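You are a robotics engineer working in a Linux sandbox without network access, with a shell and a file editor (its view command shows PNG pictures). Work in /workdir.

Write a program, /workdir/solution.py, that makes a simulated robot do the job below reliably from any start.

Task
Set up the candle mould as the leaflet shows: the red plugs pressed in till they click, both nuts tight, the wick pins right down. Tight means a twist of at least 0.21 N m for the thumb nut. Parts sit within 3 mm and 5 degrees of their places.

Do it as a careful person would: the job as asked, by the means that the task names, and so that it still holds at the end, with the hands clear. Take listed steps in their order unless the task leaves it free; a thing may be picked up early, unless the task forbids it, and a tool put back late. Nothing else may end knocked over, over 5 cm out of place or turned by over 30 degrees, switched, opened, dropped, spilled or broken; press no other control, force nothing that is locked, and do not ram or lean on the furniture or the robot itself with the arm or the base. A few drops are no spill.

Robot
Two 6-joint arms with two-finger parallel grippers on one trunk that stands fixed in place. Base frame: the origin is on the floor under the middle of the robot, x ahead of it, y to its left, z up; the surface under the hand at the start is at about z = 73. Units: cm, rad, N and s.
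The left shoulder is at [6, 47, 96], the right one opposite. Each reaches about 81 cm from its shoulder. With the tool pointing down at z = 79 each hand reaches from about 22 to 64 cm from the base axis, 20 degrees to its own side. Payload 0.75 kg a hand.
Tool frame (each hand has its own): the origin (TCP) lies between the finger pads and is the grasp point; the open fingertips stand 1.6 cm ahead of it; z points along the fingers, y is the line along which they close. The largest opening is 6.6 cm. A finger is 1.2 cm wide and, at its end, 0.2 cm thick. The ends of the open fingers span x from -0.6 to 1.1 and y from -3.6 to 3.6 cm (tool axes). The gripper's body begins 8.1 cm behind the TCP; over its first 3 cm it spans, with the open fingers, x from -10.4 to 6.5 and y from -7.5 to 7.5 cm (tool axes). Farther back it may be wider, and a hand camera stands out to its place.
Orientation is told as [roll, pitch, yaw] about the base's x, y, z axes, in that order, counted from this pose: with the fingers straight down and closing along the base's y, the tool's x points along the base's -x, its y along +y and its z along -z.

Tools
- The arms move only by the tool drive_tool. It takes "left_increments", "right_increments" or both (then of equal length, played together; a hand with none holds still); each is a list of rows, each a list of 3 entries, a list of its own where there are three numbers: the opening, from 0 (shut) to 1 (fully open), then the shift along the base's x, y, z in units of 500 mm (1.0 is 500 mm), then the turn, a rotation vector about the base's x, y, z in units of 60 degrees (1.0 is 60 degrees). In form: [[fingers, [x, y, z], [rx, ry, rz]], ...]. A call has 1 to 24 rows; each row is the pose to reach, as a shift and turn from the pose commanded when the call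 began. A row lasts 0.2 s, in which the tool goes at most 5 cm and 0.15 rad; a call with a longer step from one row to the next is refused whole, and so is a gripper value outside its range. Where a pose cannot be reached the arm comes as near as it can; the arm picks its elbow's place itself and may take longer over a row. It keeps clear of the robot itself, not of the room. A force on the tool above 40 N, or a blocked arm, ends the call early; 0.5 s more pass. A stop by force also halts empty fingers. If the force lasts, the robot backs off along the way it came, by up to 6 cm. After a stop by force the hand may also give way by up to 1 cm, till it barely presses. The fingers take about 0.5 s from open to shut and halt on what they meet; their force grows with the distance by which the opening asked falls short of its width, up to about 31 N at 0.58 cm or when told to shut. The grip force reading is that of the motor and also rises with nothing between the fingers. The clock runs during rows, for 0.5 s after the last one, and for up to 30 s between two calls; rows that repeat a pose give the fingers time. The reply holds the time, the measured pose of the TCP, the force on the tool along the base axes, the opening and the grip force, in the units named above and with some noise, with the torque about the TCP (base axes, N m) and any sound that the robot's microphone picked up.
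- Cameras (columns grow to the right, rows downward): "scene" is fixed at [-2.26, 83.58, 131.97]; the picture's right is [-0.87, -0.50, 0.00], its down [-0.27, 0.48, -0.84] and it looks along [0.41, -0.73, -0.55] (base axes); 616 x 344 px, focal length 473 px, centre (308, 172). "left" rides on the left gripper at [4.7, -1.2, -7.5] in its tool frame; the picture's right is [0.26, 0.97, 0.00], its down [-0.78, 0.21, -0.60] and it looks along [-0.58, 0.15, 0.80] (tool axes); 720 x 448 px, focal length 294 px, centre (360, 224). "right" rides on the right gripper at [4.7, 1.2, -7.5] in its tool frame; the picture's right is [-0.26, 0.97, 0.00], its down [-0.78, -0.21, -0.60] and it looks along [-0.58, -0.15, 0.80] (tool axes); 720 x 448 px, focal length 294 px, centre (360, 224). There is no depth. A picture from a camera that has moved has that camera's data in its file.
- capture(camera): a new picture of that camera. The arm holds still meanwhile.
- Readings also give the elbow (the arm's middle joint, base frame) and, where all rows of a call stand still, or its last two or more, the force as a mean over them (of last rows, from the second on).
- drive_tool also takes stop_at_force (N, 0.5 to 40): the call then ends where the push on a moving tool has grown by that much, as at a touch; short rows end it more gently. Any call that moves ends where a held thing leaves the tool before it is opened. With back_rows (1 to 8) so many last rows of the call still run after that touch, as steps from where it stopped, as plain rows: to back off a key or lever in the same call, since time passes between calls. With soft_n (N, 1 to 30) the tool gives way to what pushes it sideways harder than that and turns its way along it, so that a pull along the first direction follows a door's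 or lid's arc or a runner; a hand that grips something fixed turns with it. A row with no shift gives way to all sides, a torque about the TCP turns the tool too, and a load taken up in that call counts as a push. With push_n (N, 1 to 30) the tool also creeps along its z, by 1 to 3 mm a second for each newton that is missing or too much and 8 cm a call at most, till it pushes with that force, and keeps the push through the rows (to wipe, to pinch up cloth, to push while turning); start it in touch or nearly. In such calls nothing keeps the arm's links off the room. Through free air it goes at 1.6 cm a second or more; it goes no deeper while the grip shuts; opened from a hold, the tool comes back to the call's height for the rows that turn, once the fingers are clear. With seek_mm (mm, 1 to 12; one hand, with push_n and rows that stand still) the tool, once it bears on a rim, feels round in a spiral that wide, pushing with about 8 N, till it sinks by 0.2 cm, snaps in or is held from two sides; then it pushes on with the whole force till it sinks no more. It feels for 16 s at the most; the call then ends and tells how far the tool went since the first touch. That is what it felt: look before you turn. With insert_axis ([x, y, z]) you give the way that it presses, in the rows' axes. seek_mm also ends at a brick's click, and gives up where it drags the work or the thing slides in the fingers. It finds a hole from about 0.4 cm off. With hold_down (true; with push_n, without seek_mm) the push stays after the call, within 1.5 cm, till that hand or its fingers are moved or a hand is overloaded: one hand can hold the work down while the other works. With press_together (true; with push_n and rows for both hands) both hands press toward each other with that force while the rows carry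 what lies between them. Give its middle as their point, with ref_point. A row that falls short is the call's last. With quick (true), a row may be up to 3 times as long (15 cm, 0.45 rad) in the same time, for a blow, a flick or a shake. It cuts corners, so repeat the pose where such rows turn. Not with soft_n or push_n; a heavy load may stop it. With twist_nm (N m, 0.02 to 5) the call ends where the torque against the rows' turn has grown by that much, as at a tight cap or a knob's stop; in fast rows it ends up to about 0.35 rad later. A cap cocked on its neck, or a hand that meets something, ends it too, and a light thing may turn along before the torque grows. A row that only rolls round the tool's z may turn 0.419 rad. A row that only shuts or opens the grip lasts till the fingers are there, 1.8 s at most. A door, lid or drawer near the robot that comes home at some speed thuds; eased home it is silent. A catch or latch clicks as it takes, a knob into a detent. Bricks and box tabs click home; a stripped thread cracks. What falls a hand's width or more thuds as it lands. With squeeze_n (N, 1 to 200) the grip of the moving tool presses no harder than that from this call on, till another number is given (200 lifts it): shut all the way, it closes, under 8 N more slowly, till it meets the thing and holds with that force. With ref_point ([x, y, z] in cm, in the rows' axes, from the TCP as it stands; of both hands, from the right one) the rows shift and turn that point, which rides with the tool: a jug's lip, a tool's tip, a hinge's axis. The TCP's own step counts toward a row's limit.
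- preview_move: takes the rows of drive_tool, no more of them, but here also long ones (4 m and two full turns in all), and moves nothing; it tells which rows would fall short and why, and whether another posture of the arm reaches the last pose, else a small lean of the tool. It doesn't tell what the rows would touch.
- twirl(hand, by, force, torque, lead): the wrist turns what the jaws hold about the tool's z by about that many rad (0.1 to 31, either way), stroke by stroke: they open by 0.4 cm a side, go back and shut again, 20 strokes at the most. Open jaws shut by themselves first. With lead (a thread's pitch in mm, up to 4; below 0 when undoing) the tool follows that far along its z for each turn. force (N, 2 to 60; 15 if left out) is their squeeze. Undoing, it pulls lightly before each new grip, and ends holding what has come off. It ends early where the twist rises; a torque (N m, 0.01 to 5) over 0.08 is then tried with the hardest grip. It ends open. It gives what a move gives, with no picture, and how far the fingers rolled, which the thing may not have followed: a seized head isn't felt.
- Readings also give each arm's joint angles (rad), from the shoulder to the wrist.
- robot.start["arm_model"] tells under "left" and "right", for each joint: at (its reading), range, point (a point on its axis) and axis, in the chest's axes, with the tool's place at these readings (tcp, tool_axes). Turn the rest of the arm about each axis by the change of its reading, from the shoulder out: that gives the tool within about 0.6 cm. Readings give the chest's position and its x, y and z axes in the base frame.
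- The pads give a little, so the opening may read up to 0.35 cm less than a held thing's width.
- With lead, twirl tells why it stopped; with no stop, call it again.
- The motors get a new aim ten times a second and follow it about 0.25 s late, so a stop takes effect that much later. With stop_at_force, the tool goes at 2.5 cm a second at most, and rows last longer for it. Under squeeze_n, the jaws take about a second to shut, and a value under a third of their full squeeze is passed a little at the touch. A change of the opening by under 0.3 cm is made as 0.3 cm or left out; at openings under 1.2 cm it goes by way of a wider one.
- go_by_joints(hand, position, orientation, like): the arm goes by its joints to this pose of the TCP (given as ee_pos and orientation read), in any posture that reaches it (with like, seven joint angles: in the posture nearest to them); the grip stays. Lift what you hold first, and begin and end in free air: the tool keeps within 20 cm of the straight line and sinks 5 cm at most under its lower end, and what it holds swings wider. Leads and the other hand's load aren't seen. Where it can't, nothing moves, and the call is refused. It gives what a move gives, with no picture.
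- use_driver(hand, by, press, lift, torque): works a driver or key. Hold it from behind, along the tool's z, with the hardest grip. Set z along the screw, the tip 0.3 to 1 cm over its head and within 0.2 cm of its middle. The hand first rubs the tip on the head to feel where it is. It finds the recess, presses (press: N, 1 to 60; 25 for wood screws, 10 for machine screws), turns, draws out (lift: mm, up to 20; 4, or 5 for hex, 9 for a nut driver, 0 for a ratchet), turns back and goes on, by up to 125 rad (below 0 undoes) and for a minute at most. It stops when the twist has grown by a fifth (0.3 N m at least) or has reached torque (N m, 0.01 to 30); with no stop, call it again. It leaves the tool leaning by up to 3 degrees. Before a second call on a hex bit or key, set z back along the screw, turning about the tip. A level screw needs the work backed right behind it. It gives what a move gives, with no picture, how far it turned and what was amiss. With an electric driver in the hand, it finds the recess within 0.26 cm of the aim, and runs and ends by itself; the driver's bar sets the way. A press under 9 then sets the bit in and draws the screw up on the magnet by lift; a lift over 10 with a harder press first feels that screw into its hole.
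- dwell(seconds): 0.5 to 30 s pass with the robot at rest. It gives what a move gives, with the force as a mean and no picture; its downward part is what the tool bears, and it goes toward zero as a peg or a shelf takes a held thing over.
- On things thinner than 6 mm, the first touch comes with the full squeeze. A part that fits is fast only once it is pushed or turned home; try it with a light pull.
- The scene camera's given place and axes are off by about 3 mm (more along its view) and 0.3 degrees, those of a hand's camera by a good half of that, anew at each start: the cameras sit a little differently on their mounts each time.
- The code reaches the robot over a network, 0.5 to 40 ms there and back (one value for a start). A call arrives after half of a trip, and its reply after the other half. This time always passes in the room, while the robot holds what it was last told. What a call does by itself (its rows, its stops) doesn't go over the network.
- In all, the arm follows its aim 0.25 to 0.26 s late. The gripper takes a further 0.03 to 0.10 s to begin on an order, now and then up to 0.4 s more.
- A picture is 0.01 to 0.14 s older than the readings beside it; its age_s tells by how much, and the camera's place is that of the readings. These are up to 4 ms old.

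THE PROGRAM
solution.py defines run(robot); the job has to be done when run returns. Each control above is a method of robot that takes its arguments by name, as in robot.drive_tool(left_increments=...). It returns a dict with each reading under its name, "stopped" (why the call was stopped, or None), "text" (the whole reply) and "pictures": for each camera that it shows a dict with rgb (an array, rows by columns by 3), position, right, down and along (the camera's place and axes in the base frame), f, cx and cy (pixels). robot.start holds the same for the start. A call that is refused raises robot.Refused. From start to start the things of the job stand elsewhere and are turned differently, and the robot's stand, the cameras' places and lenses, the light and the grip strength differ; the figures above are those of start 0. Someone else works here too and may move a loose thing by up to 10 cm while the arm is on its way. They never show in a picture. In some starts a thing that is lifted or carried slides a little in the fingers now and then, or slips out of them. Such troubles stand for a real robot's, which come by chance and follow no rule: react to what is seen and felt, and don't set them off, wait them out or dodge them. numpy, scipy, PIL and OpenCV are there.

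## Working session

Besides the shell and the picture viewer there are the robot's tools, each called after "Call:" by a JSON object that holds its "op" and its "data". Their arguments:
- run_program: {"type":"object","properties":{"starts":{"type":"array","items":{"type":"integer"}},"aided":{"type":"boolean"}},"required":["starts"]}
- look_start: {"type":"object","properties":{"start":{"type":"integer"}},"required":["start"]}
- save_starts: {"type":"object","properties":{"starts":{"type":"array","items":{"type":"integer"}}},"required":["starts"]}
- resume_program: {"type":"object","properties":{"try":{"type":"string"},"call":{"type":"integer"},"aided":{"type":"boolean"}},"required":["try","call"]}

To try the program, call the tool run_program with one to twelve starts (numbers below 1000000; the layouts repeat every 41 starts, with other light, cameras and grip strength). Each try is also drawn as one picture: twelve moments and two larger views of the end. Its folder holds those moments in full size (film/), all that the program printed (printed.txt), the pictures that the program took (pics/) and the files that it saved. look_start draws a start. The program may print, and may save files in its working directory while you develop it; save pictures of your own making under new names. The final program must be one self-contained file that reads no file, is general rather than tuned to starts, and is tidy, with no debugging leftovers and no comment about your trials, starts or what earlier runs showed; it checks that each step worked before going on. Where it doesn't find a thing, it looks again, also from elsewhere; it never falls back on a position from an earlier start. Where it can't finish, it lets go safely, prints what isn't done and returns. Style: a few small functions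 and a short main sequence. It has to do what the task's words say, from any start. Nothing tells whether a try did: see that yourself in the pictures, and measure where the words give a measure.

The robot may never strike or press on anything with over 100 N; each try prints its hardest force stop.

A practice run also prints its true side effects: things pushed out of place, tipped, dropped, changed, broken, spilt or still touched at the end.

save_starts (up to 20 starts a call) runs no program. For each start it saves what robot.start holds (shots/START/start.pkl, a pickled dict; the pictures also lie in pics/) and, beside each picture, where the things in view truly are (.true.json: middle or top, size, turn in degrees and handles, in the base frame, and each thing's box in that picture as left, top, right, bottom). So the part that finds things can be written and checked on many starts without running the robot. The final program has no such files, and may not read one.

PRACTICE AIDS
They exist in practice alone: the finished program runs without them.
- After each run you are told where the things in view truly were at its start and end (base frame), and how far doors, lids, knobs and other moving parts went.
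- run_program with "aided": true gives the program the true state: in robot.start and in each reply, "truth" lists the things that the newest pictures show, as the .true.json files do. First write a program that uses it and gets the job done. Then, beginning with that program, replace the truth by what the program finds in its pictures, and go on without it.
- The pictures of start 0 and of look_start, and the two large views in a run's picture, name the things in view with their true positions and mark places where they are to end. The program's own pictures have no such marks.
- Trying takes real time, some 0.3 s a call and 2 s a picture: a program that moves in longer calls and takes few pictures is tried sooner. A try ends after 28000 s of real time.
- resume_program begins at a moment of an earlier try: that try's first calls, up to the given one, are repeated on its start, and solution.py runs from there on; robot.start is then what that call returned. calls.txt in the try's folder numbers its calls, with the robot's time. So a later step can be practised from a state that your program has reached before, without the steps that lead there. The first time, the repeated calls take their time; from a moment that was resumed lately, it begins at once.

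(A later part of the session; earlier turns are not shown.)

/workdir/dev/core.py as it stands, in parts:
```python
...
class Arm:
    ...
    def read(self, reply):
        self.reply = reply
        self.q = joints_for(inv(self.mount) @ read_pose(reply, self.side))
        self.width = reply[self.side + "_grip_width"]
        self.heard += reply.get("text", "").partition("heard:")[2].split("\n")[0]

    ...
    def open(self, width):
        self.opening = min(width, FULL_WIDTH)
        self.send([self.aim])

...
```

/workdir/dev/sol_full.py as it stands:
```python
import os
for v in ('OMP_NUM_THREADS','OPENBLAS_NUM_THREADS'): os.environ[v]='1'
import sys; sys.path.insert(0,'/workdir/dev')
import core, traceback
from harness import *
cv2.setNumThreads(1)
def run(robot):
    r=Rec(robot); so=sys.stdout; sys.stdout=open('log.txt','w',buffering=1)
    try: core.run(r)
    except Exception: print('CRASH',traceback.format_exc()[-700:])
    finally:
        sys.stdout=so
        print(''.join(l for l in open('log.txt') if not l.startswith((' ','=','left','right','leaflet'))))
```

Call:
{"op": "run_program", "data": {"starts": [206,217,239,218,220,222,225,226,227,228,229,230]}}

```text
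start 206: the program ran to its end; ended at 1661 s after 784 calls; force stops 0; side effects: none; picture: runs/041_start206/film.png
truly, at the start (base frame, cm): pouring pan middle [32.3, -9.2, 73.7], turned -84.0 degrees; wick bar middle [40.1, -19.8, 73.6], turned -85.0 degrees; mould tube middle [55.9, -5.1, 77.2], turned 173.0 degrees; wick pin middle [58.2, -29.5, 80.0], turned -90.0 degrees; mould tube middle [43.8, -41.6, 77.2], turned 135.0 degrees; wick pin middle [58.2, -32.9, 80.0], turned -90.0 degrees; mould tube middle [34.5, -36.3, 77.2], turned -7.0 degrees; wick pin middle [58.2, -36.3, 80.0], turned -90.0 degrees; mould tube middle [49.3, -33.1, 77.2], turned 24.0 degrees; wick pin middle [58.2, -39.7, 80.0], turned -90.0 degrees; rubber plug middle [35.2, 18.3, 74.2], turned -76.0 degrees; rubber plug middle [31.5, 10.8, 74.2], turned -100.0 degrees; rubber plug middle [47.8, 18.2, 74.2], turned 113.0 degrees; rubber plug middle [42.2, 5.4, 74.2], turned 3.0 degrees; thumb nut middle [62.1, 17.8, 73.7], turned 163.0 degrees; thumb nut middle [56.4, 8.9, 73.7], turned -51.0 degrees
truly, at the end (base frame, cm): pouring pan middle [50.3, -10.0, 84.8], turned 90.0 degrees; wick bar middle [50.2, -10.0, 86.1], turned -90.0 degrees; mould tube middle [50.2, -2.6, 79.8], turned 178.0 degrees; wick pin middle [50.2, -2.5, 82.1], turned -39.0 degrees; mould tube middle [50.2, -17.5, 79.8], turned -159.0 degrees; wick pin middle [50.3, -7.4, 82.1], turned -40.0 degrees; mould tube middle [50.1, -12.5, 79.8], turned 34.0 degrees; wick pin middle [50.3, -12.5, 82.1], turned -40.0 degrees; mould tube middle [50.2, -7.5, 79.8], turned 61.0 degrees; wick pin middle [50.1, -17.5, 82.1], turned -65.0 degrees; rubber plug middle [50.2, -17.5, 75.4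], turned -139.0 degrees; rubber plug middle [50.2, -12.5, 75.4], turned -176.0 degrees; rubber plug middle [50.2, -7.5, 75.4], turned -5.0 degrees; thumb nut middle [50.2, 1.8, 87.4], turned 38.0 degrees; thumb nut middle [50.2, -21.8, 87.4], turned -122.0 degrees; tea packet middle [33.7, -59.0, 73.9], turned -90.0 degrees
The candle mould is set up.

start 217: the program ran to its end; ended at 1809 s after 842 calls; force stops 0; side effects: none; picture: runs/041_start217/film.png
truly, at the start (base frame, cm): pouring pan middle [36.7, -13.3, 73.7], turned -84.0 degrees; wick bar middle [46.8, -7.1, 73.6], turned -86.0 degrees; mould tube middle [60.7, -16.7, 77.2], turned -94.0 degrees; wick pin middle [63.2, -24.5, 80.0], turned -90.0 degrees; mould tube middle [45.0, -41.7, 77.2], turned -113.0 degrees; wick pin middle [63.2, -27.9, 80.0], turned -90.0 degrees; mould tube middle [49.6, -33.7, 77.2], turned -61.0 degrees; wick pin middle [63.2, -31.3, 80.0], turned -90.0 degrees; mould tube middle [36.4, -36.6, 77.2], turned -41.0 degrees; wick pin middle [63.2, -34.7, 80.0], turned -90.0 degrees; rubber plug middle [37.6, 24.4, 74.2], turned -58.0 degrees; rubber plug middle [40.1, 16.4, 74.2], turned -113.0 degrees; rubber plug middle [51.9, 15.7, 74.2], turned -90.0 degrees; rubber plug middle [46.2, 15.0, 74.2], turned -90.0 degrees; thumb nut middle [71.1, 22.7, 73.7], turned 38.0 degrees; thumb nut middle [39.7, 6.5, 73.7], turned 124.0 degrees
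truly, at the end (base frame, cm): pouring pan middle [55.2, -4.9, 84.8], turned 90.0 degrees; wick bar middle [55.2, -5.0, 86.1], turned -90.0 degrees; mould tube middle [55.2, 2.5, 79.8], turned -57.0 degrees; wick pin middle [55.3, -2.5, 82.1], turned -45.0 degrees; mould tube middle [55.2, -12.5, 79.8], turned -38.0 degrees; wick pin middle [55.3, -7.5, 82.1], turned -46.0 degrees; mould tube middle [55.2, -2.5, 79.8], turned -72.0 degrees; wick pin middle [55.3, -12.4, 82.1], turned -34.0 degrees; mould tube middle [55.2, -7.5, 79.8], turned -22.0 degrees; wick pin middle [55.2, 2.5, 82.1], turned -93.0 degrees; rubber plug middle [55.2, 2.5, 75.4], turned -42.0 degrees; rubber plug middle [55.2, -2.5, 75.4], turned -151.0 degrees; rubber plug middle [55.2, -7.5, 75.4], turned -154.0 degrees; rubber plug middle [55.2, -12.5, 75.4], turned -162.0 degrees; thumb nut middle [55.2, 6.8, 87.4], turned -90.0 degrees; thumb nut middle [55.2, -16.8, 87.4], turned 45.0 degrees
The candle mould is set up.

start 239: the program ran to its end; ended at 1575 s after 699 calls; force stops 0; side effects: none; picture: runs/041_start239/film.png
truly, at the start (base frame, cm): pouring pan middle [24.7, 7.9, 73.7], turned -91.0 degrees; wick bar middle [34.7, 3.7, 73.6], turned -87.0 degrees; mould tube middle [31.3, -31.7, 77.2], turned -7.0 degrees; wick pin middle [48.2, -14.5, 80.0], turned -90.0 degrees; mould tube middle [33.1, -20.4, 77.2], turned -77.0 degrees; wick pin middle [48.2, -17.9, 80.0], turned -90.0 degrees; mould tube middle [55.1, -28.3, 77.2], turned 58.0 degrees; wick pin middle [48.2, -21.3, 80.0], turned -90.0 degrees; mould tube middle [39.2, -19.2, 77.2], turned -126.0 degrees; wick pin middle [48.2, -24.7, 80.0], turned -90.0 degrees; rubber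 plug middle [24.1, 34.0, 74.2], turned -109.0 degrees; rubber plug middle [24.0, 26.9, 74.2], turned -76.0 degrees; rubber plug middle [32.2, 32.4, 74.2], turned -92.0 degrees; rubber plug middle [40.4, 25.7, 74.2], turned -85.0 degrees; thumb nut middle [38.4, 32.3, 73.7], turned 126.0 degrees; thumb nut middle [46.6, 23.2, 73.7], turned -96.0 degrees
truly, at the end (base frame, cm): pouring pan middle [40.2, 5.1, 84.8], turned 90.0 degrees; wick bar middle [40.2, 5.0, 86.1], turned -90.0 degrees; mould tube middle [40.2, -2.5, 79.8], turned 38.0 degrees; wick pin middle [40.3, 12.6, 82.1], turned -19.0 degrees; mould tube middle [40.2, 7.5, 79.8], turned -74.0 degrees; wick pin middle [40.3, 7.6, 82.1], turned -19.0 degrees; mould tube middle [40.2, 2.5, 79.8], turned 92.0 degrees; wick pin middle [40.3, 2.6, 82.1], turned -102.0 degrees; mould tube middle [40.2, 12.5, 79.8], turned -58.0 degrees; wick pin middle [40.2, -2.6, 82.1], turned -54.0 degrees; rubber plug middle [40.2, 12.5, 75.4], turned -38.0 degrees; rubber plug middle [40.2, 2.5, 75.4], turned 19.0 degrees; rubber plug middle [40.2, 7.5, 75.4], turned -117.0 degrees; rubber plug middle [40.2, -2.5, 75.4], turned -130.0 degrees; thumb nut middle [40.2, 16.8, 87.4], turned 32.0 degrees; thumb nut middle [40.2, -6.8, 87.4], turned -131.0 degrees
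Trying again, since stopped in row 4 (left hand): the held thing left the tool; the commanded pose is now the measured one.
Trying again, since a plug is not where it was.
Trying again, since stopped in row 8 (right hand): the held thing left the tool; the commanded pose is now the measured one.
The candle mould is set up.

start 218: the program ran to its end; ended at 1455 s after 641 calls; force stops 0; side effects: none; picture: runs/041_start218/film.png
truly, at the start (base frame, cm): pouring pan middle [26.5, -1.9, 73.7], turned -86.0 degrees; wick bar middle [35.4, 5.4, 73.6], turned -85.0 degrees; mould tube middle [57.5, -37.5, 77.2], turned 152.0 degrees; wick pin middle [53.2, -19.5, 80.0], turned -90.0 degrees; mould tube middle [42.9, -24.7, 77.2], turned -136.0 degrees; wick pin middle [53.2, -22.9, 80.0], turned -90.0 degrees; mould tube middle [32.0, -27.6, 77.2], turned -108.0 degrees; wick pin middle [53.2, -26.3, 80.0], turned -90.0 degrees; mould tube middle [33.5, -41.0, 77.2], turned -5.0 degrees; wick pin middle [53.2, -29.7, 80.0], turned -90.0 degrees; rubber plug middle [26.3, 28.5, 74.2], turned -85.0 degrees; rubber plug middle [25.3, 18.8, 74.2], turned -102.0 degrees; rubber plug middle [49.0, 27.7, 74.2], turned -1.0 degrees; rubber plug middle [35.8, 25.0, 74.2], turned -24.0 degrees; thumb nut middle [58.3, 28.2, 73.7], turned 73.0 degrees; thumb nut middle [48.6, 20.6, 73.7], turned 14.0 degrees
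truly, at the end (base frame, cm): pouring pan middle [45.2, -0.1, 84.8], turned -90.0 degrees; wick bar middle [45.2, 0.0, 86.1], turned -90.0 degrees; mould tube middle [45.2, -2.5, 79.8], turned -174.0 degrees; wick pin middle [45.3, 7.5, 82.1], turned -30.0 degrees; mould tube middle [45.2, 7.5, 79.8], turned -78.0 degrees; wick pin middle [45.3, 2.5, 82.1], turned -29.0 degrees; mould tube middle [45.2, 2.5, 79.8], turned -95.0 degrees; wick pin middle [45.3, -2.5, 82.1], turned -30.0 degrees; mould tube middle [45.2, -7.5, 79.8], turned 54.0 degrees; wick pin middle [45.3, -7.6, 82.1], turned -42.0 degrees; rubber plug middle [45.2, 2.5, 75.4], turned -36.0 degrees; rubber plug middle [45.2, 7.5, 75.4], turned 18.0 degrees; rubber plug middle [45.2, -2.5, 75.4], turned -29.0 degrees; rubber plug middle [45.2, -7.5, 75.4], turned -13.0 degrees; thumb nut middle [45.2, 11.8, 87.4], turned -13.0 degrees; thumb nut middle [45.2, -11.8, 87.4], turned -48.0 degrees
Trying again, since stopped in row 19 (left hand): the held thing left the tool; the commanded pose is now the measured one.
The candle mould is set up.

start 220: the program ran to its end; ended at 1509 s after 696 calls; force stops 0; side effects: none; picture: runs/041_start220/film.png
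truly, at the start (base frame, cm): pouring pan middle [21.6, 0.5, 73.7], turned -89.0 degrees; wick bar middle [30.3, -0.5, 73.6], turned -81.0 degrees; mould tube middle [47.0, -2.3, 77.2], turned -73.0 degrees; wick pin middle [48.2, -19.5, 80.0], turned -90.0 degrees; mould tube middle [32.6, -38.6, 77.2], turned -175.0 degrees; wick pin middle [48.2, -22.9, 80.0], turned -90.0 degrees; mould tube middle [30.2, -18.5, 77.2], turned 7.0 degrees; wick pin middle [48.2, -26.3, 80.0], turned -90.0 degrees; mould tube middle [27.8, -27.9, 77.2], turned -55.0 degrees; wick pin middle [48.2, -29.7, 80.0], turned -90.0 degrees; rubber plug middle [21.9, 29.6, 74.2], turned -102.0 degrees; rubber plug middle [21.5, 19.3, 74.2], turned -159.0 degrees; rubber plug middle [35.8, 27.4, 74.2], turned 34.0 degrees; rubber plug middle [48.0, 12.5, 74.2], turned 173.0 degrees; thumb nut middle [48.3, 30.0, 73.7], turned 114.0 degrees; thumb nut middle [47.4, 6.2, 73.7], turned 67.0 degrees
truly, at the end (base frame, cm): pouring pan middle [40.3, 0.1, 84.8], turned -90.0 degrees; wick bar middle [40.2, -0.1, 86.1], turned -90.0 degrees; mould tube middle [40.2, 7.5, 79.8], turned -108.0 degrees; wick pin middle [40.2, 7.5, 82.1], turned -29.0 degrees; mould tube middle [40.2, -7.5, 79.8], turned -120.0 degrees; wick pin middle [40.1, 2.4, 82.1], turned -28.0 degrees; mould tube middle [40.2, 2.5, 79.8], turned 12.0 degrees; wick pin middle [40.3, -2.5, 82.1], turned -100.0 degrees; mould tube middle [40.2, -2.5, 79.8], turned -32.0 degrees; wick pin middle [40.2, -7.6, 82.1], turned -64.0 degrees; rubber plug middle [40.2, 7.5, 75.4], turned 171.0 degrees; rubber plug middle [40.2, 2.5, 75.4], turned -35.0 degrees; rubber plug middle [40.2, -2.5, 75.4], turned 15.0 degrees; rubber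 plug middle [40.2, -7.5, 75.4], turned -163.0 degrees; thumb nut middle [40.2, 11.8, 87.4], turned 44.0 degrees; thumb nut middle [40.2, -11.8, 87.4], turned 22.0 degrees
The candle mould is set up.

start 222: the program ran to its end; ended at 1543 s after 709 calls; force stops 0; side effects: none; picture: runs/041_start222/film.png
truly, at the start (base frame, cm): pouring pan middle [32.7, -6.6, 73.7], turned -96.0 degrees; wick bar middle [39.8, -5.7, 73.6], turned -92.0 degrees; mould tube middle [43.8, -30.9, 77.2], turned -97.0 degrees; wick pin middle [58.2, -24.5, 80.0], turned -90.0 degrees; mould tube middle [30.9, -29.6, 77.2], turned -48.0 degrees; wick pin middle [58.2, -27.9, 80.0], turned -90.0 degrees; mould tube middle [48.1, -45.2, 77.2], turned -100.0 degrees; wick pin middle [58.2, -31.3, 80.0], turned -90.0 degrees; mould tube middle [56.1, -11.8, 77.2], turned -87.0 degrees; wick pin middle [58.2, -34.7, 80.0], turned -90.0 degrees; rubber plug middle [32.6, 22.0, 74.2], turned -92.0 degrees; rubber plug middle [34.0, 12.5, 74.2], turned 97.0 degrees; rubber plug middle [40.6, 23.5, 74.2], turned -108.0 degrees; rubber plug middle [44.9, 12.8, 74.2], turned -32.0 degrees; thumb nut middle [47.6, 22.6, 73.7], turned 153.0 degrees; thumb nut middle [44.9, 5.5, 73.7], turned -131.0 degrees
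truly, at the end (base frame, cm): pouring pan middle [50.2, -5.0, 84.8], turned -90.0 degrees; wick bar middle [50.1, -4.9, 86.1], turned -90.0 degrees; mould tube middle [50.3, 2.5, 79.8], turned -119.0 degrees; wick pin middle [50.2, 2.5, 82.1], turned -19.0 degrees; mould tube middle [50.2, -7.5, 79.8], turned -29.0 degrees; wick pin middle [50.2, -2.5, 82.1], turned -29.0 degrees; mould tube middle [50.2, -12.5, 79.8], turned -17.0 degrees; wick pin middle [50.2, -7.5, 82.1], turned -40.0 degrees; mould tube middle [50.2, -2.5, 79.8], turned -53.0 degrees; wick pin middle [50.2, -12.5, 82.1], turned -41.0 degrees; rubber plug middle [50.2, -2.5, 75.4], turned -35.0 degrees; rubber plug middle [50.2, -7.5, 75.4], turned 39.0 degrees; rubber plug middle [50.2, 2.5, 75.4], turned -67.0 degrees; rubber plug middle [50.2, -12.5, 75.4], turned -85.0 degrees; thumb nut middle [50.2, 6.8, 87.4], turned 91.0 degrees; thumb nut middle [50.2, -16.8, 87.4], turned -170.0 degrees
The candle mould is set up.

start 225: the program ran to its end; ended at 1518 s after 698 calls; force stops 0; side effects: none; picture: runs/041_start225/film.png
truly, at the start (base frame, cm): pouring pan middle [28.5, -6.1, 73.7], turned -66.0 degrees; wick bar middle [45.8, 14.6, 73.6], turned -93.0 degrees; mould tube middle [28.1, -28.8, 77.2], turned 3.0 degrees; wick pin middle [48.2, -14.5, 80.0], turned -90.0 degrees; mould tube middle [37.0, -37.6, 77.2], turned -3.0 degrees; wick pin middle [48.2, -17.9, 80.0], turned -90.0 degrees; mould tube middle [42.2, -15.2, 77.2], turned -47.0 degrees; wick pin middle [48.2, -21.3, 80.0], turned -90.0 degrees; mould tube middle [42.2, -30.4, 77.2], turned 168.0 degrees; wick pin middle [48.2, -24.7, 80.0], turned -90.0 degrees; rubber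 plug middle [22.8, 32.9, 74.2], turned -79.0 degrees; rubber plug middle [20.8, 22.6, 74.2], turned 149.0 degrees; rubber plug middle [29.0, 32.5, 74.2], turned 175.0 degrees; rubber plug middle [24.3, 12.7, 74.2], turned 178.0 degrees; thumb nut middle [41.0, 34.6, 73.7], turned -62.0 degrees; thumb nut middle [39.2, 26.8, 73.7], turned 17.0 degrees
truly, at the end (base frame, cm): pouring pan middle [40.1, 4.9, 84.8], turned -90.0 degrees; wick bar middle [40.2, 4.9, 86.1], turned -90.0 degrees; mould tube middle [40.2, 7.5, 79.8], turned 56.0 degrees; wick pin middle [40.3, 12.5, 82.1], turned -20.0 degrees; mould tube middle [40.2, -2.5, 79.8], turned 58.0 degrees; wick pin middle [40.3, 7.5, 82.1], turned -19.0 degrees; mould tube middle [40.2, 12.5, 79.8], turned 9.0 degrees; wick pin middle [40.1, 2.4, 82.1], turned -101.0 degrees; mould tube middle [40.2, 2.5, 79.8], turned -162.0 degrees; wick pin middle [40.1, -2.5, 82.1], turned -53.0 degrees; rubber plug middle [40.2, 7.5, 75.4], turned -113.0 degrees; rubber plug middle [40.2, 12.5, 75.4], turned -30.0 degrees; rubber plug middle [40.2, 2.5, 75.4], turned 154.0 degrees; rubber plug middle [40.2, -2.5, 75.4], turned -113.0 degrees; thumb nut middle [40.2, 16.8, 87.4], turned -158.0 degrees; thumb nut middle [40.2, -6.8, 87.4], turned -63.0 degrees
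The candle mould is set up.

start 226: the program ran to its end; ended at 1449 s after 633 calls; force stops 0; side effects: none; picture: runs/041_start226/film.png
truly, at the start (base frame, cm): pouring pan middle [27.5, -9.7, 73.7], turned -84.0 degrees; wick bar middle [35.8, -8.5, 73.6], turned -86.0 degrees; mould tube middle [46.1, -33.9, 77.2], turned -153.0 degrees; wick pin middle [53.2, -19.5, 80.0], turned -90.0 degrees; mould tube middle [29.3, -38.5, 77.2], turned 125.0 degrees; wick pin middle [53.2, -22.9, 80.0], turned -90.0 degrees; mould tube middle [51.0, -5.9, 77.2], turned 9.0 degrees; wick pin middle [53.2, -26.3, 80.0], turned -90.0 degrees; mould tube middle [38.2, -26.5, 77.2], turned 10.0 degrees; wick pin middle [53.2, -29.7, 80.0], turned -90.0 degrees; rubber plug middle [27.7, 26.2, 74.2], turned -111.0 degrees; rubber plug middle [35.3, 14.5, 74.2], turned -94.0 degrees; rubber plug middle [39.0, 27.9, 74.2], turned -82.0 degrees; rubber plug middle [28.3, 18.8, 74.2], turned -45.0 degrees; thumb nut middle [51.0, 25.9, 73.7], turned 39.0 degrees; thumb nut middle [51.1, 20.0, 73.7], turned -27.0 degrees
truly, at the end (base frame, cm): pouring pan middle [45.3, 0.1, 84.8], turned 90.0 degrees; wick bar middle [45.2, 0.1, 86.1], turned -90.0 degrees; mould tube middle [45.2, -2.5, 79.8], turned -121.0 degrees; wick pin middle [45.3, 7.6, 82.1], turned -30.0 degrees; mould tube middle [45.1, -7.5, 79.8], turned -174.0 degrees; wick pin middle [45.3, 2.6, 82.1], turned -30.0 degrees; mould tube middle [45.2, 7.5, 79.8], turned -24.0 degrees; wick pin middle [45.2, -2.5, 82.1], turned -30.0 degrees; mould tube middle [45.2, 2.5, 79.8], turned 29.0 degrees; wick pin middle [45.2, -7.4, 82.1], turned -42.0 degrees; rubber plug middle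 [45.2, 2.5, 75.4], turned -129.0 degrees; rubber plug middle [45.2, -7.5, 75.4], turned -58.0 degrees; rubber plug middle [45.2, 7.5, 75.4], turned -13.0 degrees; rubber plug middle [45.2, -2.5, 75.4], turned -8.0 degrees; thumb nut middle [45.2, 11.8, 87.4], turned -44.0 degrees; thumb nut middle [45.2, -11.8, 87.4], turned -79.0 degrees
Trying again, since the fingers got no good hold of a plug.
The candle mould is set up.

start 227: the program ran to its end; ended at 1575 s after 730 calls; force stops 0; side effects: none; picture: runs/041_start227/film.png
truly, at the start (base frame, cm): pouring pan middle [28.3, -9.5, 73.7], turned -90.0 degrees; wick bar middle [39.0, -10.0, 73.6], turned -91.0 degrees; mould tube middle [28.3, -35.0, 77.2], turned -160.0 degrees; wick pin middle [53.2, -29.5, 80.0], turned -90.0 degrees; mould tube middle [46.3, -33.2, 77.2], turned -142.0 degrees; wick pin middle [53.2, -32.9, 80.0], turned -90.0 degrees; mould tube middle [52.5, -17.8, 77.2], turned 69.0 degrees; wick pin middle [53.2, -36.3, 80.0], turned -90.0 degrees; mould tube middle [66.4, -45.3, 77.2], turned -134.0 degrees; wick pin middle [53.2, -39.7, 80.0], turned -90.0 degrees; rubber plug middle [26.6, 18.5, 74.2], turned -81.0 degrees; rubber plug middle [26.2, 9.5, 74.2], turned -65.0 degrees; rubber plug middle [36.0, 17.9, 74.2], turned -1.0 degrees; rubber plug middle [35.0, 8.7, 74.2], turned -72.0 degrees; thumb nut middle [54.4, 18.4, 73.7], turned -67.0 degrees; thumb nut middle [42.7, 11.7, 73.7], turned 0.0 degrees
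truly, at the end (base frame, cm): pouring pan middle [45.1, -10.1, 84.8], turned 90.0 degrees; wick bar middle [45.2, -10.0, 86.1], turned -90.0 degrees; mould tube middle [45.2, -12.5, 79.8], turned -125.0 degrees; wick pin middle [45.3, -2.4, 82.1], turned -26.0 degrees; mould tube middle [45.2, -7.5, 79.8], turned -105.0 degrees; wick pin middle [45.2, -7.5, 82.1], turned -25.0 degrees; mould tube middle [45.2, -2.5, 79.8], turned 133.0 degrees; wick pin middle [45.1, -12.5, 82.1], turned -61.0 degrees; mould tube middle [45.2, -17.5, 79.8], turned -50.0 degrees; wick pin middle [45.3, -17.4, 82.1], turned -62.0 degrees; rubber plug middle [45.2, -7.5, 75.4], turned -174.0 degrees; rubber plug middle [45.2, -2.5, 75.4], turned -122.0 degrees; rubber plug middle [45.2, -12.5, 75.4], turned -67.0 degrees; rubber plug middle [45.2, -17.5, 75.4], turned -158.0 degrees; thumb nut middle [45.2, 1.8, 87.4], turned 169.0 degrees; thumb nut middle [45.2, -21.8, 87.4], turned -87.0 degrees
The candle mould is set up.

start 228: the program ran to its end; ended at 1470 s after 661 calls; force stops 0; side effects: none; picture: runs/041_start228/film.png
truly, at the start (base frame, cm): pouring pan middle [25.3, -2.9, 73.7], turned -88.0 degrees; wick bar middle [34.6, -2.4, 73.6], turned -98.0 degrees; mould tube middle [41.4, -37.0, 77.2], turned 130.0 degrees; wick pin middle [53.2, -19.5, 80.0], turned -90.0 degrees; mould tube middle [43.2, -27.2, 77.2], turned 30.0 degrees; wick pin middle [53.2, -22.9, 80.0], turned -90.0 degrees; mould tube middle [33.4, -20.3, 77.2], turned -53.0 degrees; wick pin middle [53.2, -26.3, 80.0], turned -90.0 degrees; mould tube middle [29.9, -35.2, 77.2], turned 113.0 degrees; wick pin middle [53.2, -29.7, 80.0], turned -90.0 degrees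; rubber plug middle [33.9, 30.4, 74.2], turned 41.0 degrees; rubber plug middle [30.7, 17.5, 74.2], turned -59.0 degrees; rubber plug middle [44.6, 21.3, 74.2], turned -75.0 degrees; rubber plug middle [41.0, 29.0, 74.2], turned -60.0 degrees; thumb nut middle [51.2, 21.5, 73.7], turned 178.0 degrees; thumb nut middle [52.0, 15.8, 73.7], turned 116.0 degrees
truly, at the end (base frame, cm): pouring pan middle [45.2, -0.1, 84.8], turned -90.0 degrees; wick bar middle [45.3, 0.1, 86.1], turned -90.0 degrees; mould tube middle [45.2, -7.4, 79.8], turned -165.0 degrees; wick pin middle [45.3, 7.6, 82.1], turned -29.0 degrees; mould tube middle [45.2, 2.5, 79.8], turned 6.0 degrees; wick pin middle [45.2, 2.5, 82.1], turned -29.0 degrees; mould tube middle [45.2, 7.5, 79.8], turned -90.0 degrees; wick pin middle [45.3, -2.4, 82.1], turned -28.0 degrees; mould tube middle [45.2, -2.4, 79.8], turned 148.0 degrees; wick pin middle [45.2, -7.5, 82.1], turned -65.0 degrees; rubber plug middle [45.2, 7.5, 75.4], turned 73.0 degrees; rubber plug middle [45.2, -2.5, 75.4], turned -86.0 degrees; rubber plug middle [45.2, -7.5, 75.4], turned -47.0 degrees; rubber plug middle [45.2, 2.5, 75.4], turned -84.0 degrees; thumb nut middle [45.2, 11.8, 87.4], turned 92.0 degrees; thumb nut middle [45.2, -11.8, 87.4], turned 79.0 degrees
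The candle mould is set up.

start 229: the program ran to its end; ended at 1613 s after 718 calls; force stops 0; side effects: none; picture: runs/041_start229/film.png
truly, at the start (base frame, cm): pouring pan middle [31.7, -3.1, 73.7], turned -87.0 degrees; wick bar middle [38.7, 7.7, 73.6], turned -91.0 degrees; mould tube middle [45.4, -13.3, 77.2], turned 178.0 degrees; wick pin middle [58.2, -14.5, 80.0], turned -90.0 degrees; mould tube middle [45.3, -27.2, 77.2], turned 101.0 degrees; wick pin middle [58.2, -17.9, 80.0], turned -90.0 degrees; mould tube middle [31.6, -22.3, 77.2], turned 130.0 degrees; wick pin middle [58.2, -21.3, 80.0], turned -90.0 degrees; mould tube middle [50.2, -36.3, 77.2], turned -9.0 degrees; wick pin middle [58.2, -24.7, 80.0], turned -90.0 degrees; rubber plug middle [31.8, 33.3, 74.2], turned -17.0 degrees; rubber plug middle [31.4, 23.3, 74.2], turned -99.0 degrees; rubber plug middle [43.9, 33.7, 74.2], turned -76.0 degrees; rubber plug middle [39.3, 27.2, 74.2], turned 8.0 degrees; thumb nut middle [63.3, 31.1, 73.7], turned 109.0 degrees; thumb nut middle [44.3, 11.1, 73.7], turned 0.0 degrees
truly, at the end (base frame, cm): pouring pan middle [50.2, 4.9, 84.8], turned -90.0 degrees; wick bar middle [50.2, 5.1, 86.1], turned 90.0 degrees; mould tube middle [50.2, 12.5, 79.8], turned 137.0 degrees; wick pin middle [50.2, 2.6, 82.1], turned -49.0 degrees; mould tube middle [50.2, 2.5, 79.8], turned 170.0 degrees; wick pin middle [50.2, -2.5, 82.1], turned -50.0 degrees; mould tube middle [50.2, 7.5, 79.8], turned 150.0 degrees; wick pin middle [50.2, 7.5, 82.1], turned -101.0 degrees; mould tube middle [50.2, -2.6, 79.8], turned 60.0 degrees; wick pin middle [50.1, 12.5, 82.1], turned -107.0 degrees; rubber plug middle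 [50.2, -2.5, 75.4], turned -2.0 degrees; rubber plug middle [50.2, 2.5, 75.4], turned -79.0 degrees; rubber plug middle [50.2, 7.5, 75.4], turned -110.0 degrees; rubber plug middle [50.2, 12.5, 75.4], turned 58.0 degrees; thumb nut middle [50.2, 16.8, 87.4], turned -26.0 degrees; thumb nut middle [50.2, -6.8, 87.4], turned 146.0 degrees
Trying again, since the fingers got no good hold of a plug.
The candle mould is set up.

start 230: the program ran to its end; ended at 1479 s after 661 calls; force stops 0; side effects: none; picture: runs/041_start230/film.png
truly, at the start (base frame, cm): pouring pan middle [28.2, -1.7, 73.7], turned -87.0 degrees; wick bar middle [37.9, 0.6, 73.6], turned -81.0 degrees; mould tube middle [44.5, -21.6, 77.2], turned -163.0 degrees; wick pin middle [53.2, -19.5, 80.0], turned -90.0 degrees; mould tube middle [65.2, -27.3, 77.2], turned -16.0 degrees; wick pin middle [53.2, -22.9, 80.0], turned -90.0 degrees; mould tube middle [31.4, -22.2, 77.2], turned 39.0 degrees; wick pin middle [53.2, -26.3, 80.0], turned -90.0 degrees; mould tube middle [32.4, -33.9, 77.2], turned -8.0 degrees; wick pin middle [53.2, -29.7, 80.0], turned -90.0 degrees; rubber plug middle [27.1, 27.6, 74.2], turned -116.0 degrees; rubber plug middle [25.3, 17.4, 74.2], turned 134.0 degrees; rubber plug middle [38.5, 27.7, 74.2], turned 176.0 degrees; rubber plug middle [34.8, 20.7, 74.2], turned -1.0 degrees; thumb nut middle [48.5, 22.6, 73.7], turned -83.0 degrees; thumb nut middle [40.3, 20.9, 73.7], turned 111.0 degrees
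truly, at the end (base frame, cm): pouring pan middle [45.2, 0.0, 84.8], turned -90.0 degrees; wick bar middle [45.2, 0.0, 86.1], turned -90.0 degrees; mould tube middle [45.2, 7.5, 79.8], turned -177.0 degrees; wick pin middle [45.3, 7.5, 82.1], turned -29.0 degrees; mould tube middle [45.2, -2.5, 79.8], turned 14.0 degrees; wick pin middle [45.2, 2.6, 82.1], turned -28.0 degrees; mould tube middle [45.2, 2.5, 79.8], turned 46.0 degrees; wick pin middle [45.2, -2.4, 82.1], turned -29.0 degrees; mould tube middle [45.2, -7.5, 79.8], turned 47.0 degrees; rubber plug middle [45.2, 2.5, 75.4], turned -123.0 degrees; rubber plug middle [45.2, 7.5, 75.4], turned 77.0 degrees; rubber plug middle [45.2, -2.5, 75.4], turned 143.0 degrees; rubber plug middle [45.2, -7.5, 75.4], turned -26.0 degrees; thumb nut middle [45.2, 11.8, 87.4], turned -161.0 degrees; tea packet middle [28.7, -49.0, 73.9], turned -90.0 degrees; beeswax tealight middle [37.7, -49.5, 73.8], turned -90.0 degrees
Trying again, since a bar is not where it was.
The candle mould is set up.
```

```bash
cd /workdir/dev; python - <<'EOF'
import glob,os,cv2,numpy as np
rows=[]
for s in (206,230):
    fs=sorted(glob.glob(f'../runs/041_start{s}/pics/*.png'),key=lambda f:int(os.path.basename(f).split('_')[0]))[-2:]
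    ims=[cv2.imread(f) for f in fs]
    for im,f in zip(ims,fs): cv2.putText(im,f'{s} '+os.path.basename(f),(5,20),0,.6,(0,255,255),2)
    rows.append(np.hstack(ims))
cv2.imwrite('../v/a.png',np.vstack(rows))
EOF
```

```text
(no output)
```

View /workdir/v/a.png

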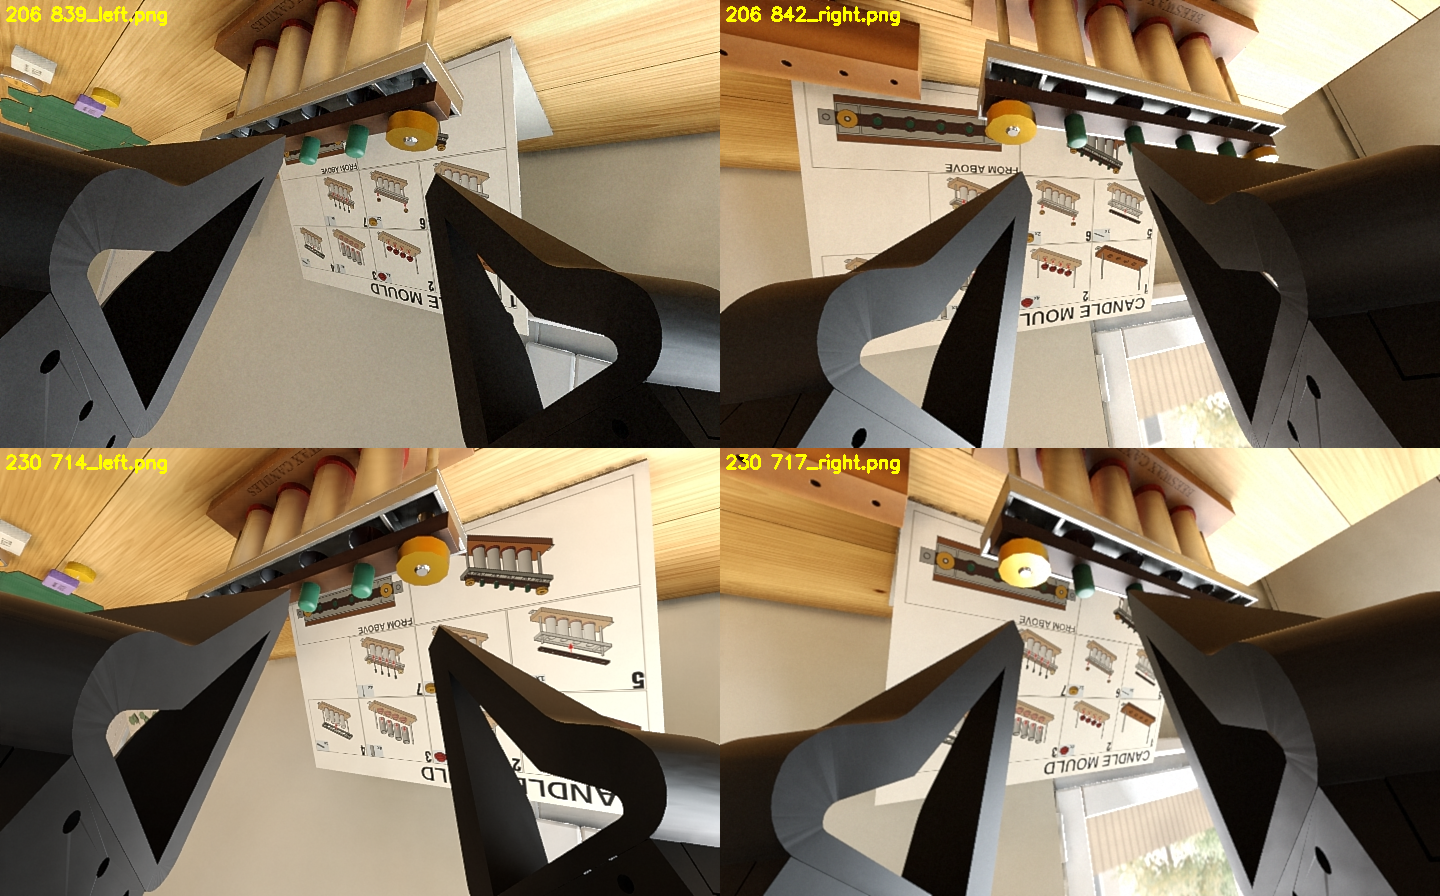

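```bash
cd /workdir/dev; python - <<'EOF'
import glob,re
for f in sorted(glob.glob('../runs/040_*/log.txt')):
    L=open(f).read().split('\n'); out=[]
    for i,l in enumerate(L):
        if 'TIGHT' in l:
            w=[]; k=i-1
            while k>0 and len(w)<3:
                if L[k].strip().startswith('wind'): w.append(float(L[k].split()[2]))
                k-=1
            out.append((l.split()[1],w[::-1]))
    print(f.split('/')[2],out)
EOF
cp final.py final_041.py; cp sol_full.py ../solution.py; cmp core.py core_041.py && echo same
```

```text
040_start164 [('49.67', [0.35, 0.27, 0.37]), ('50.33', [0.37, 0.47, 0.35])]
040_start168 [('49.33', [0.32, 0.43, 0.43]), ('50.17', [0.43, 0.43, 0.34])]
040_start169 [('49.33', [0.26, 0.27, 0.34]), ('50.00', [0.28, 0.33, 0.31])]
040_start170 [('49.67', [0.29, 0.38, 0.48]), ('50.17', [0.26, 0.31, 0.33])]
040_start172 [('50.00', [0.24, 0.36, 0.36]), ('49.67', [0.3, 0.31, 0.28])]
040_start178 [('49.67', [0.31, 0.28, 0.37]), ('49.67', [0.26, 0.31, 0.32])]
040_start180 [('50.17', [0.27, 0.35, 0.4]), ('51.67', [0.31, 0.21, 0.38])]
040_start182 [('49.50', [0.3, 0.4, 0.32]), ('50.33', [0.32, 0.31, 0.37])]
040_start192 [('49.67', [0.27, 0.32, 0.35]), ('49.67', [0.29, 0.26, 0.34])]
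040_start193 [('49.83', [0.37, 0.29, 0.38]), ('49.50', [0.26, 0.33, 0.31])]
040_start195 [('49.67', [0.27, 0.33, 0.36]), ('50.83', [0.3, 0.34, 0.23])]
040_start197 [('50.00', [0.29, 0.28, 0.42]), ('49.50', [0.27, 0.31, 0.31])]
same
```

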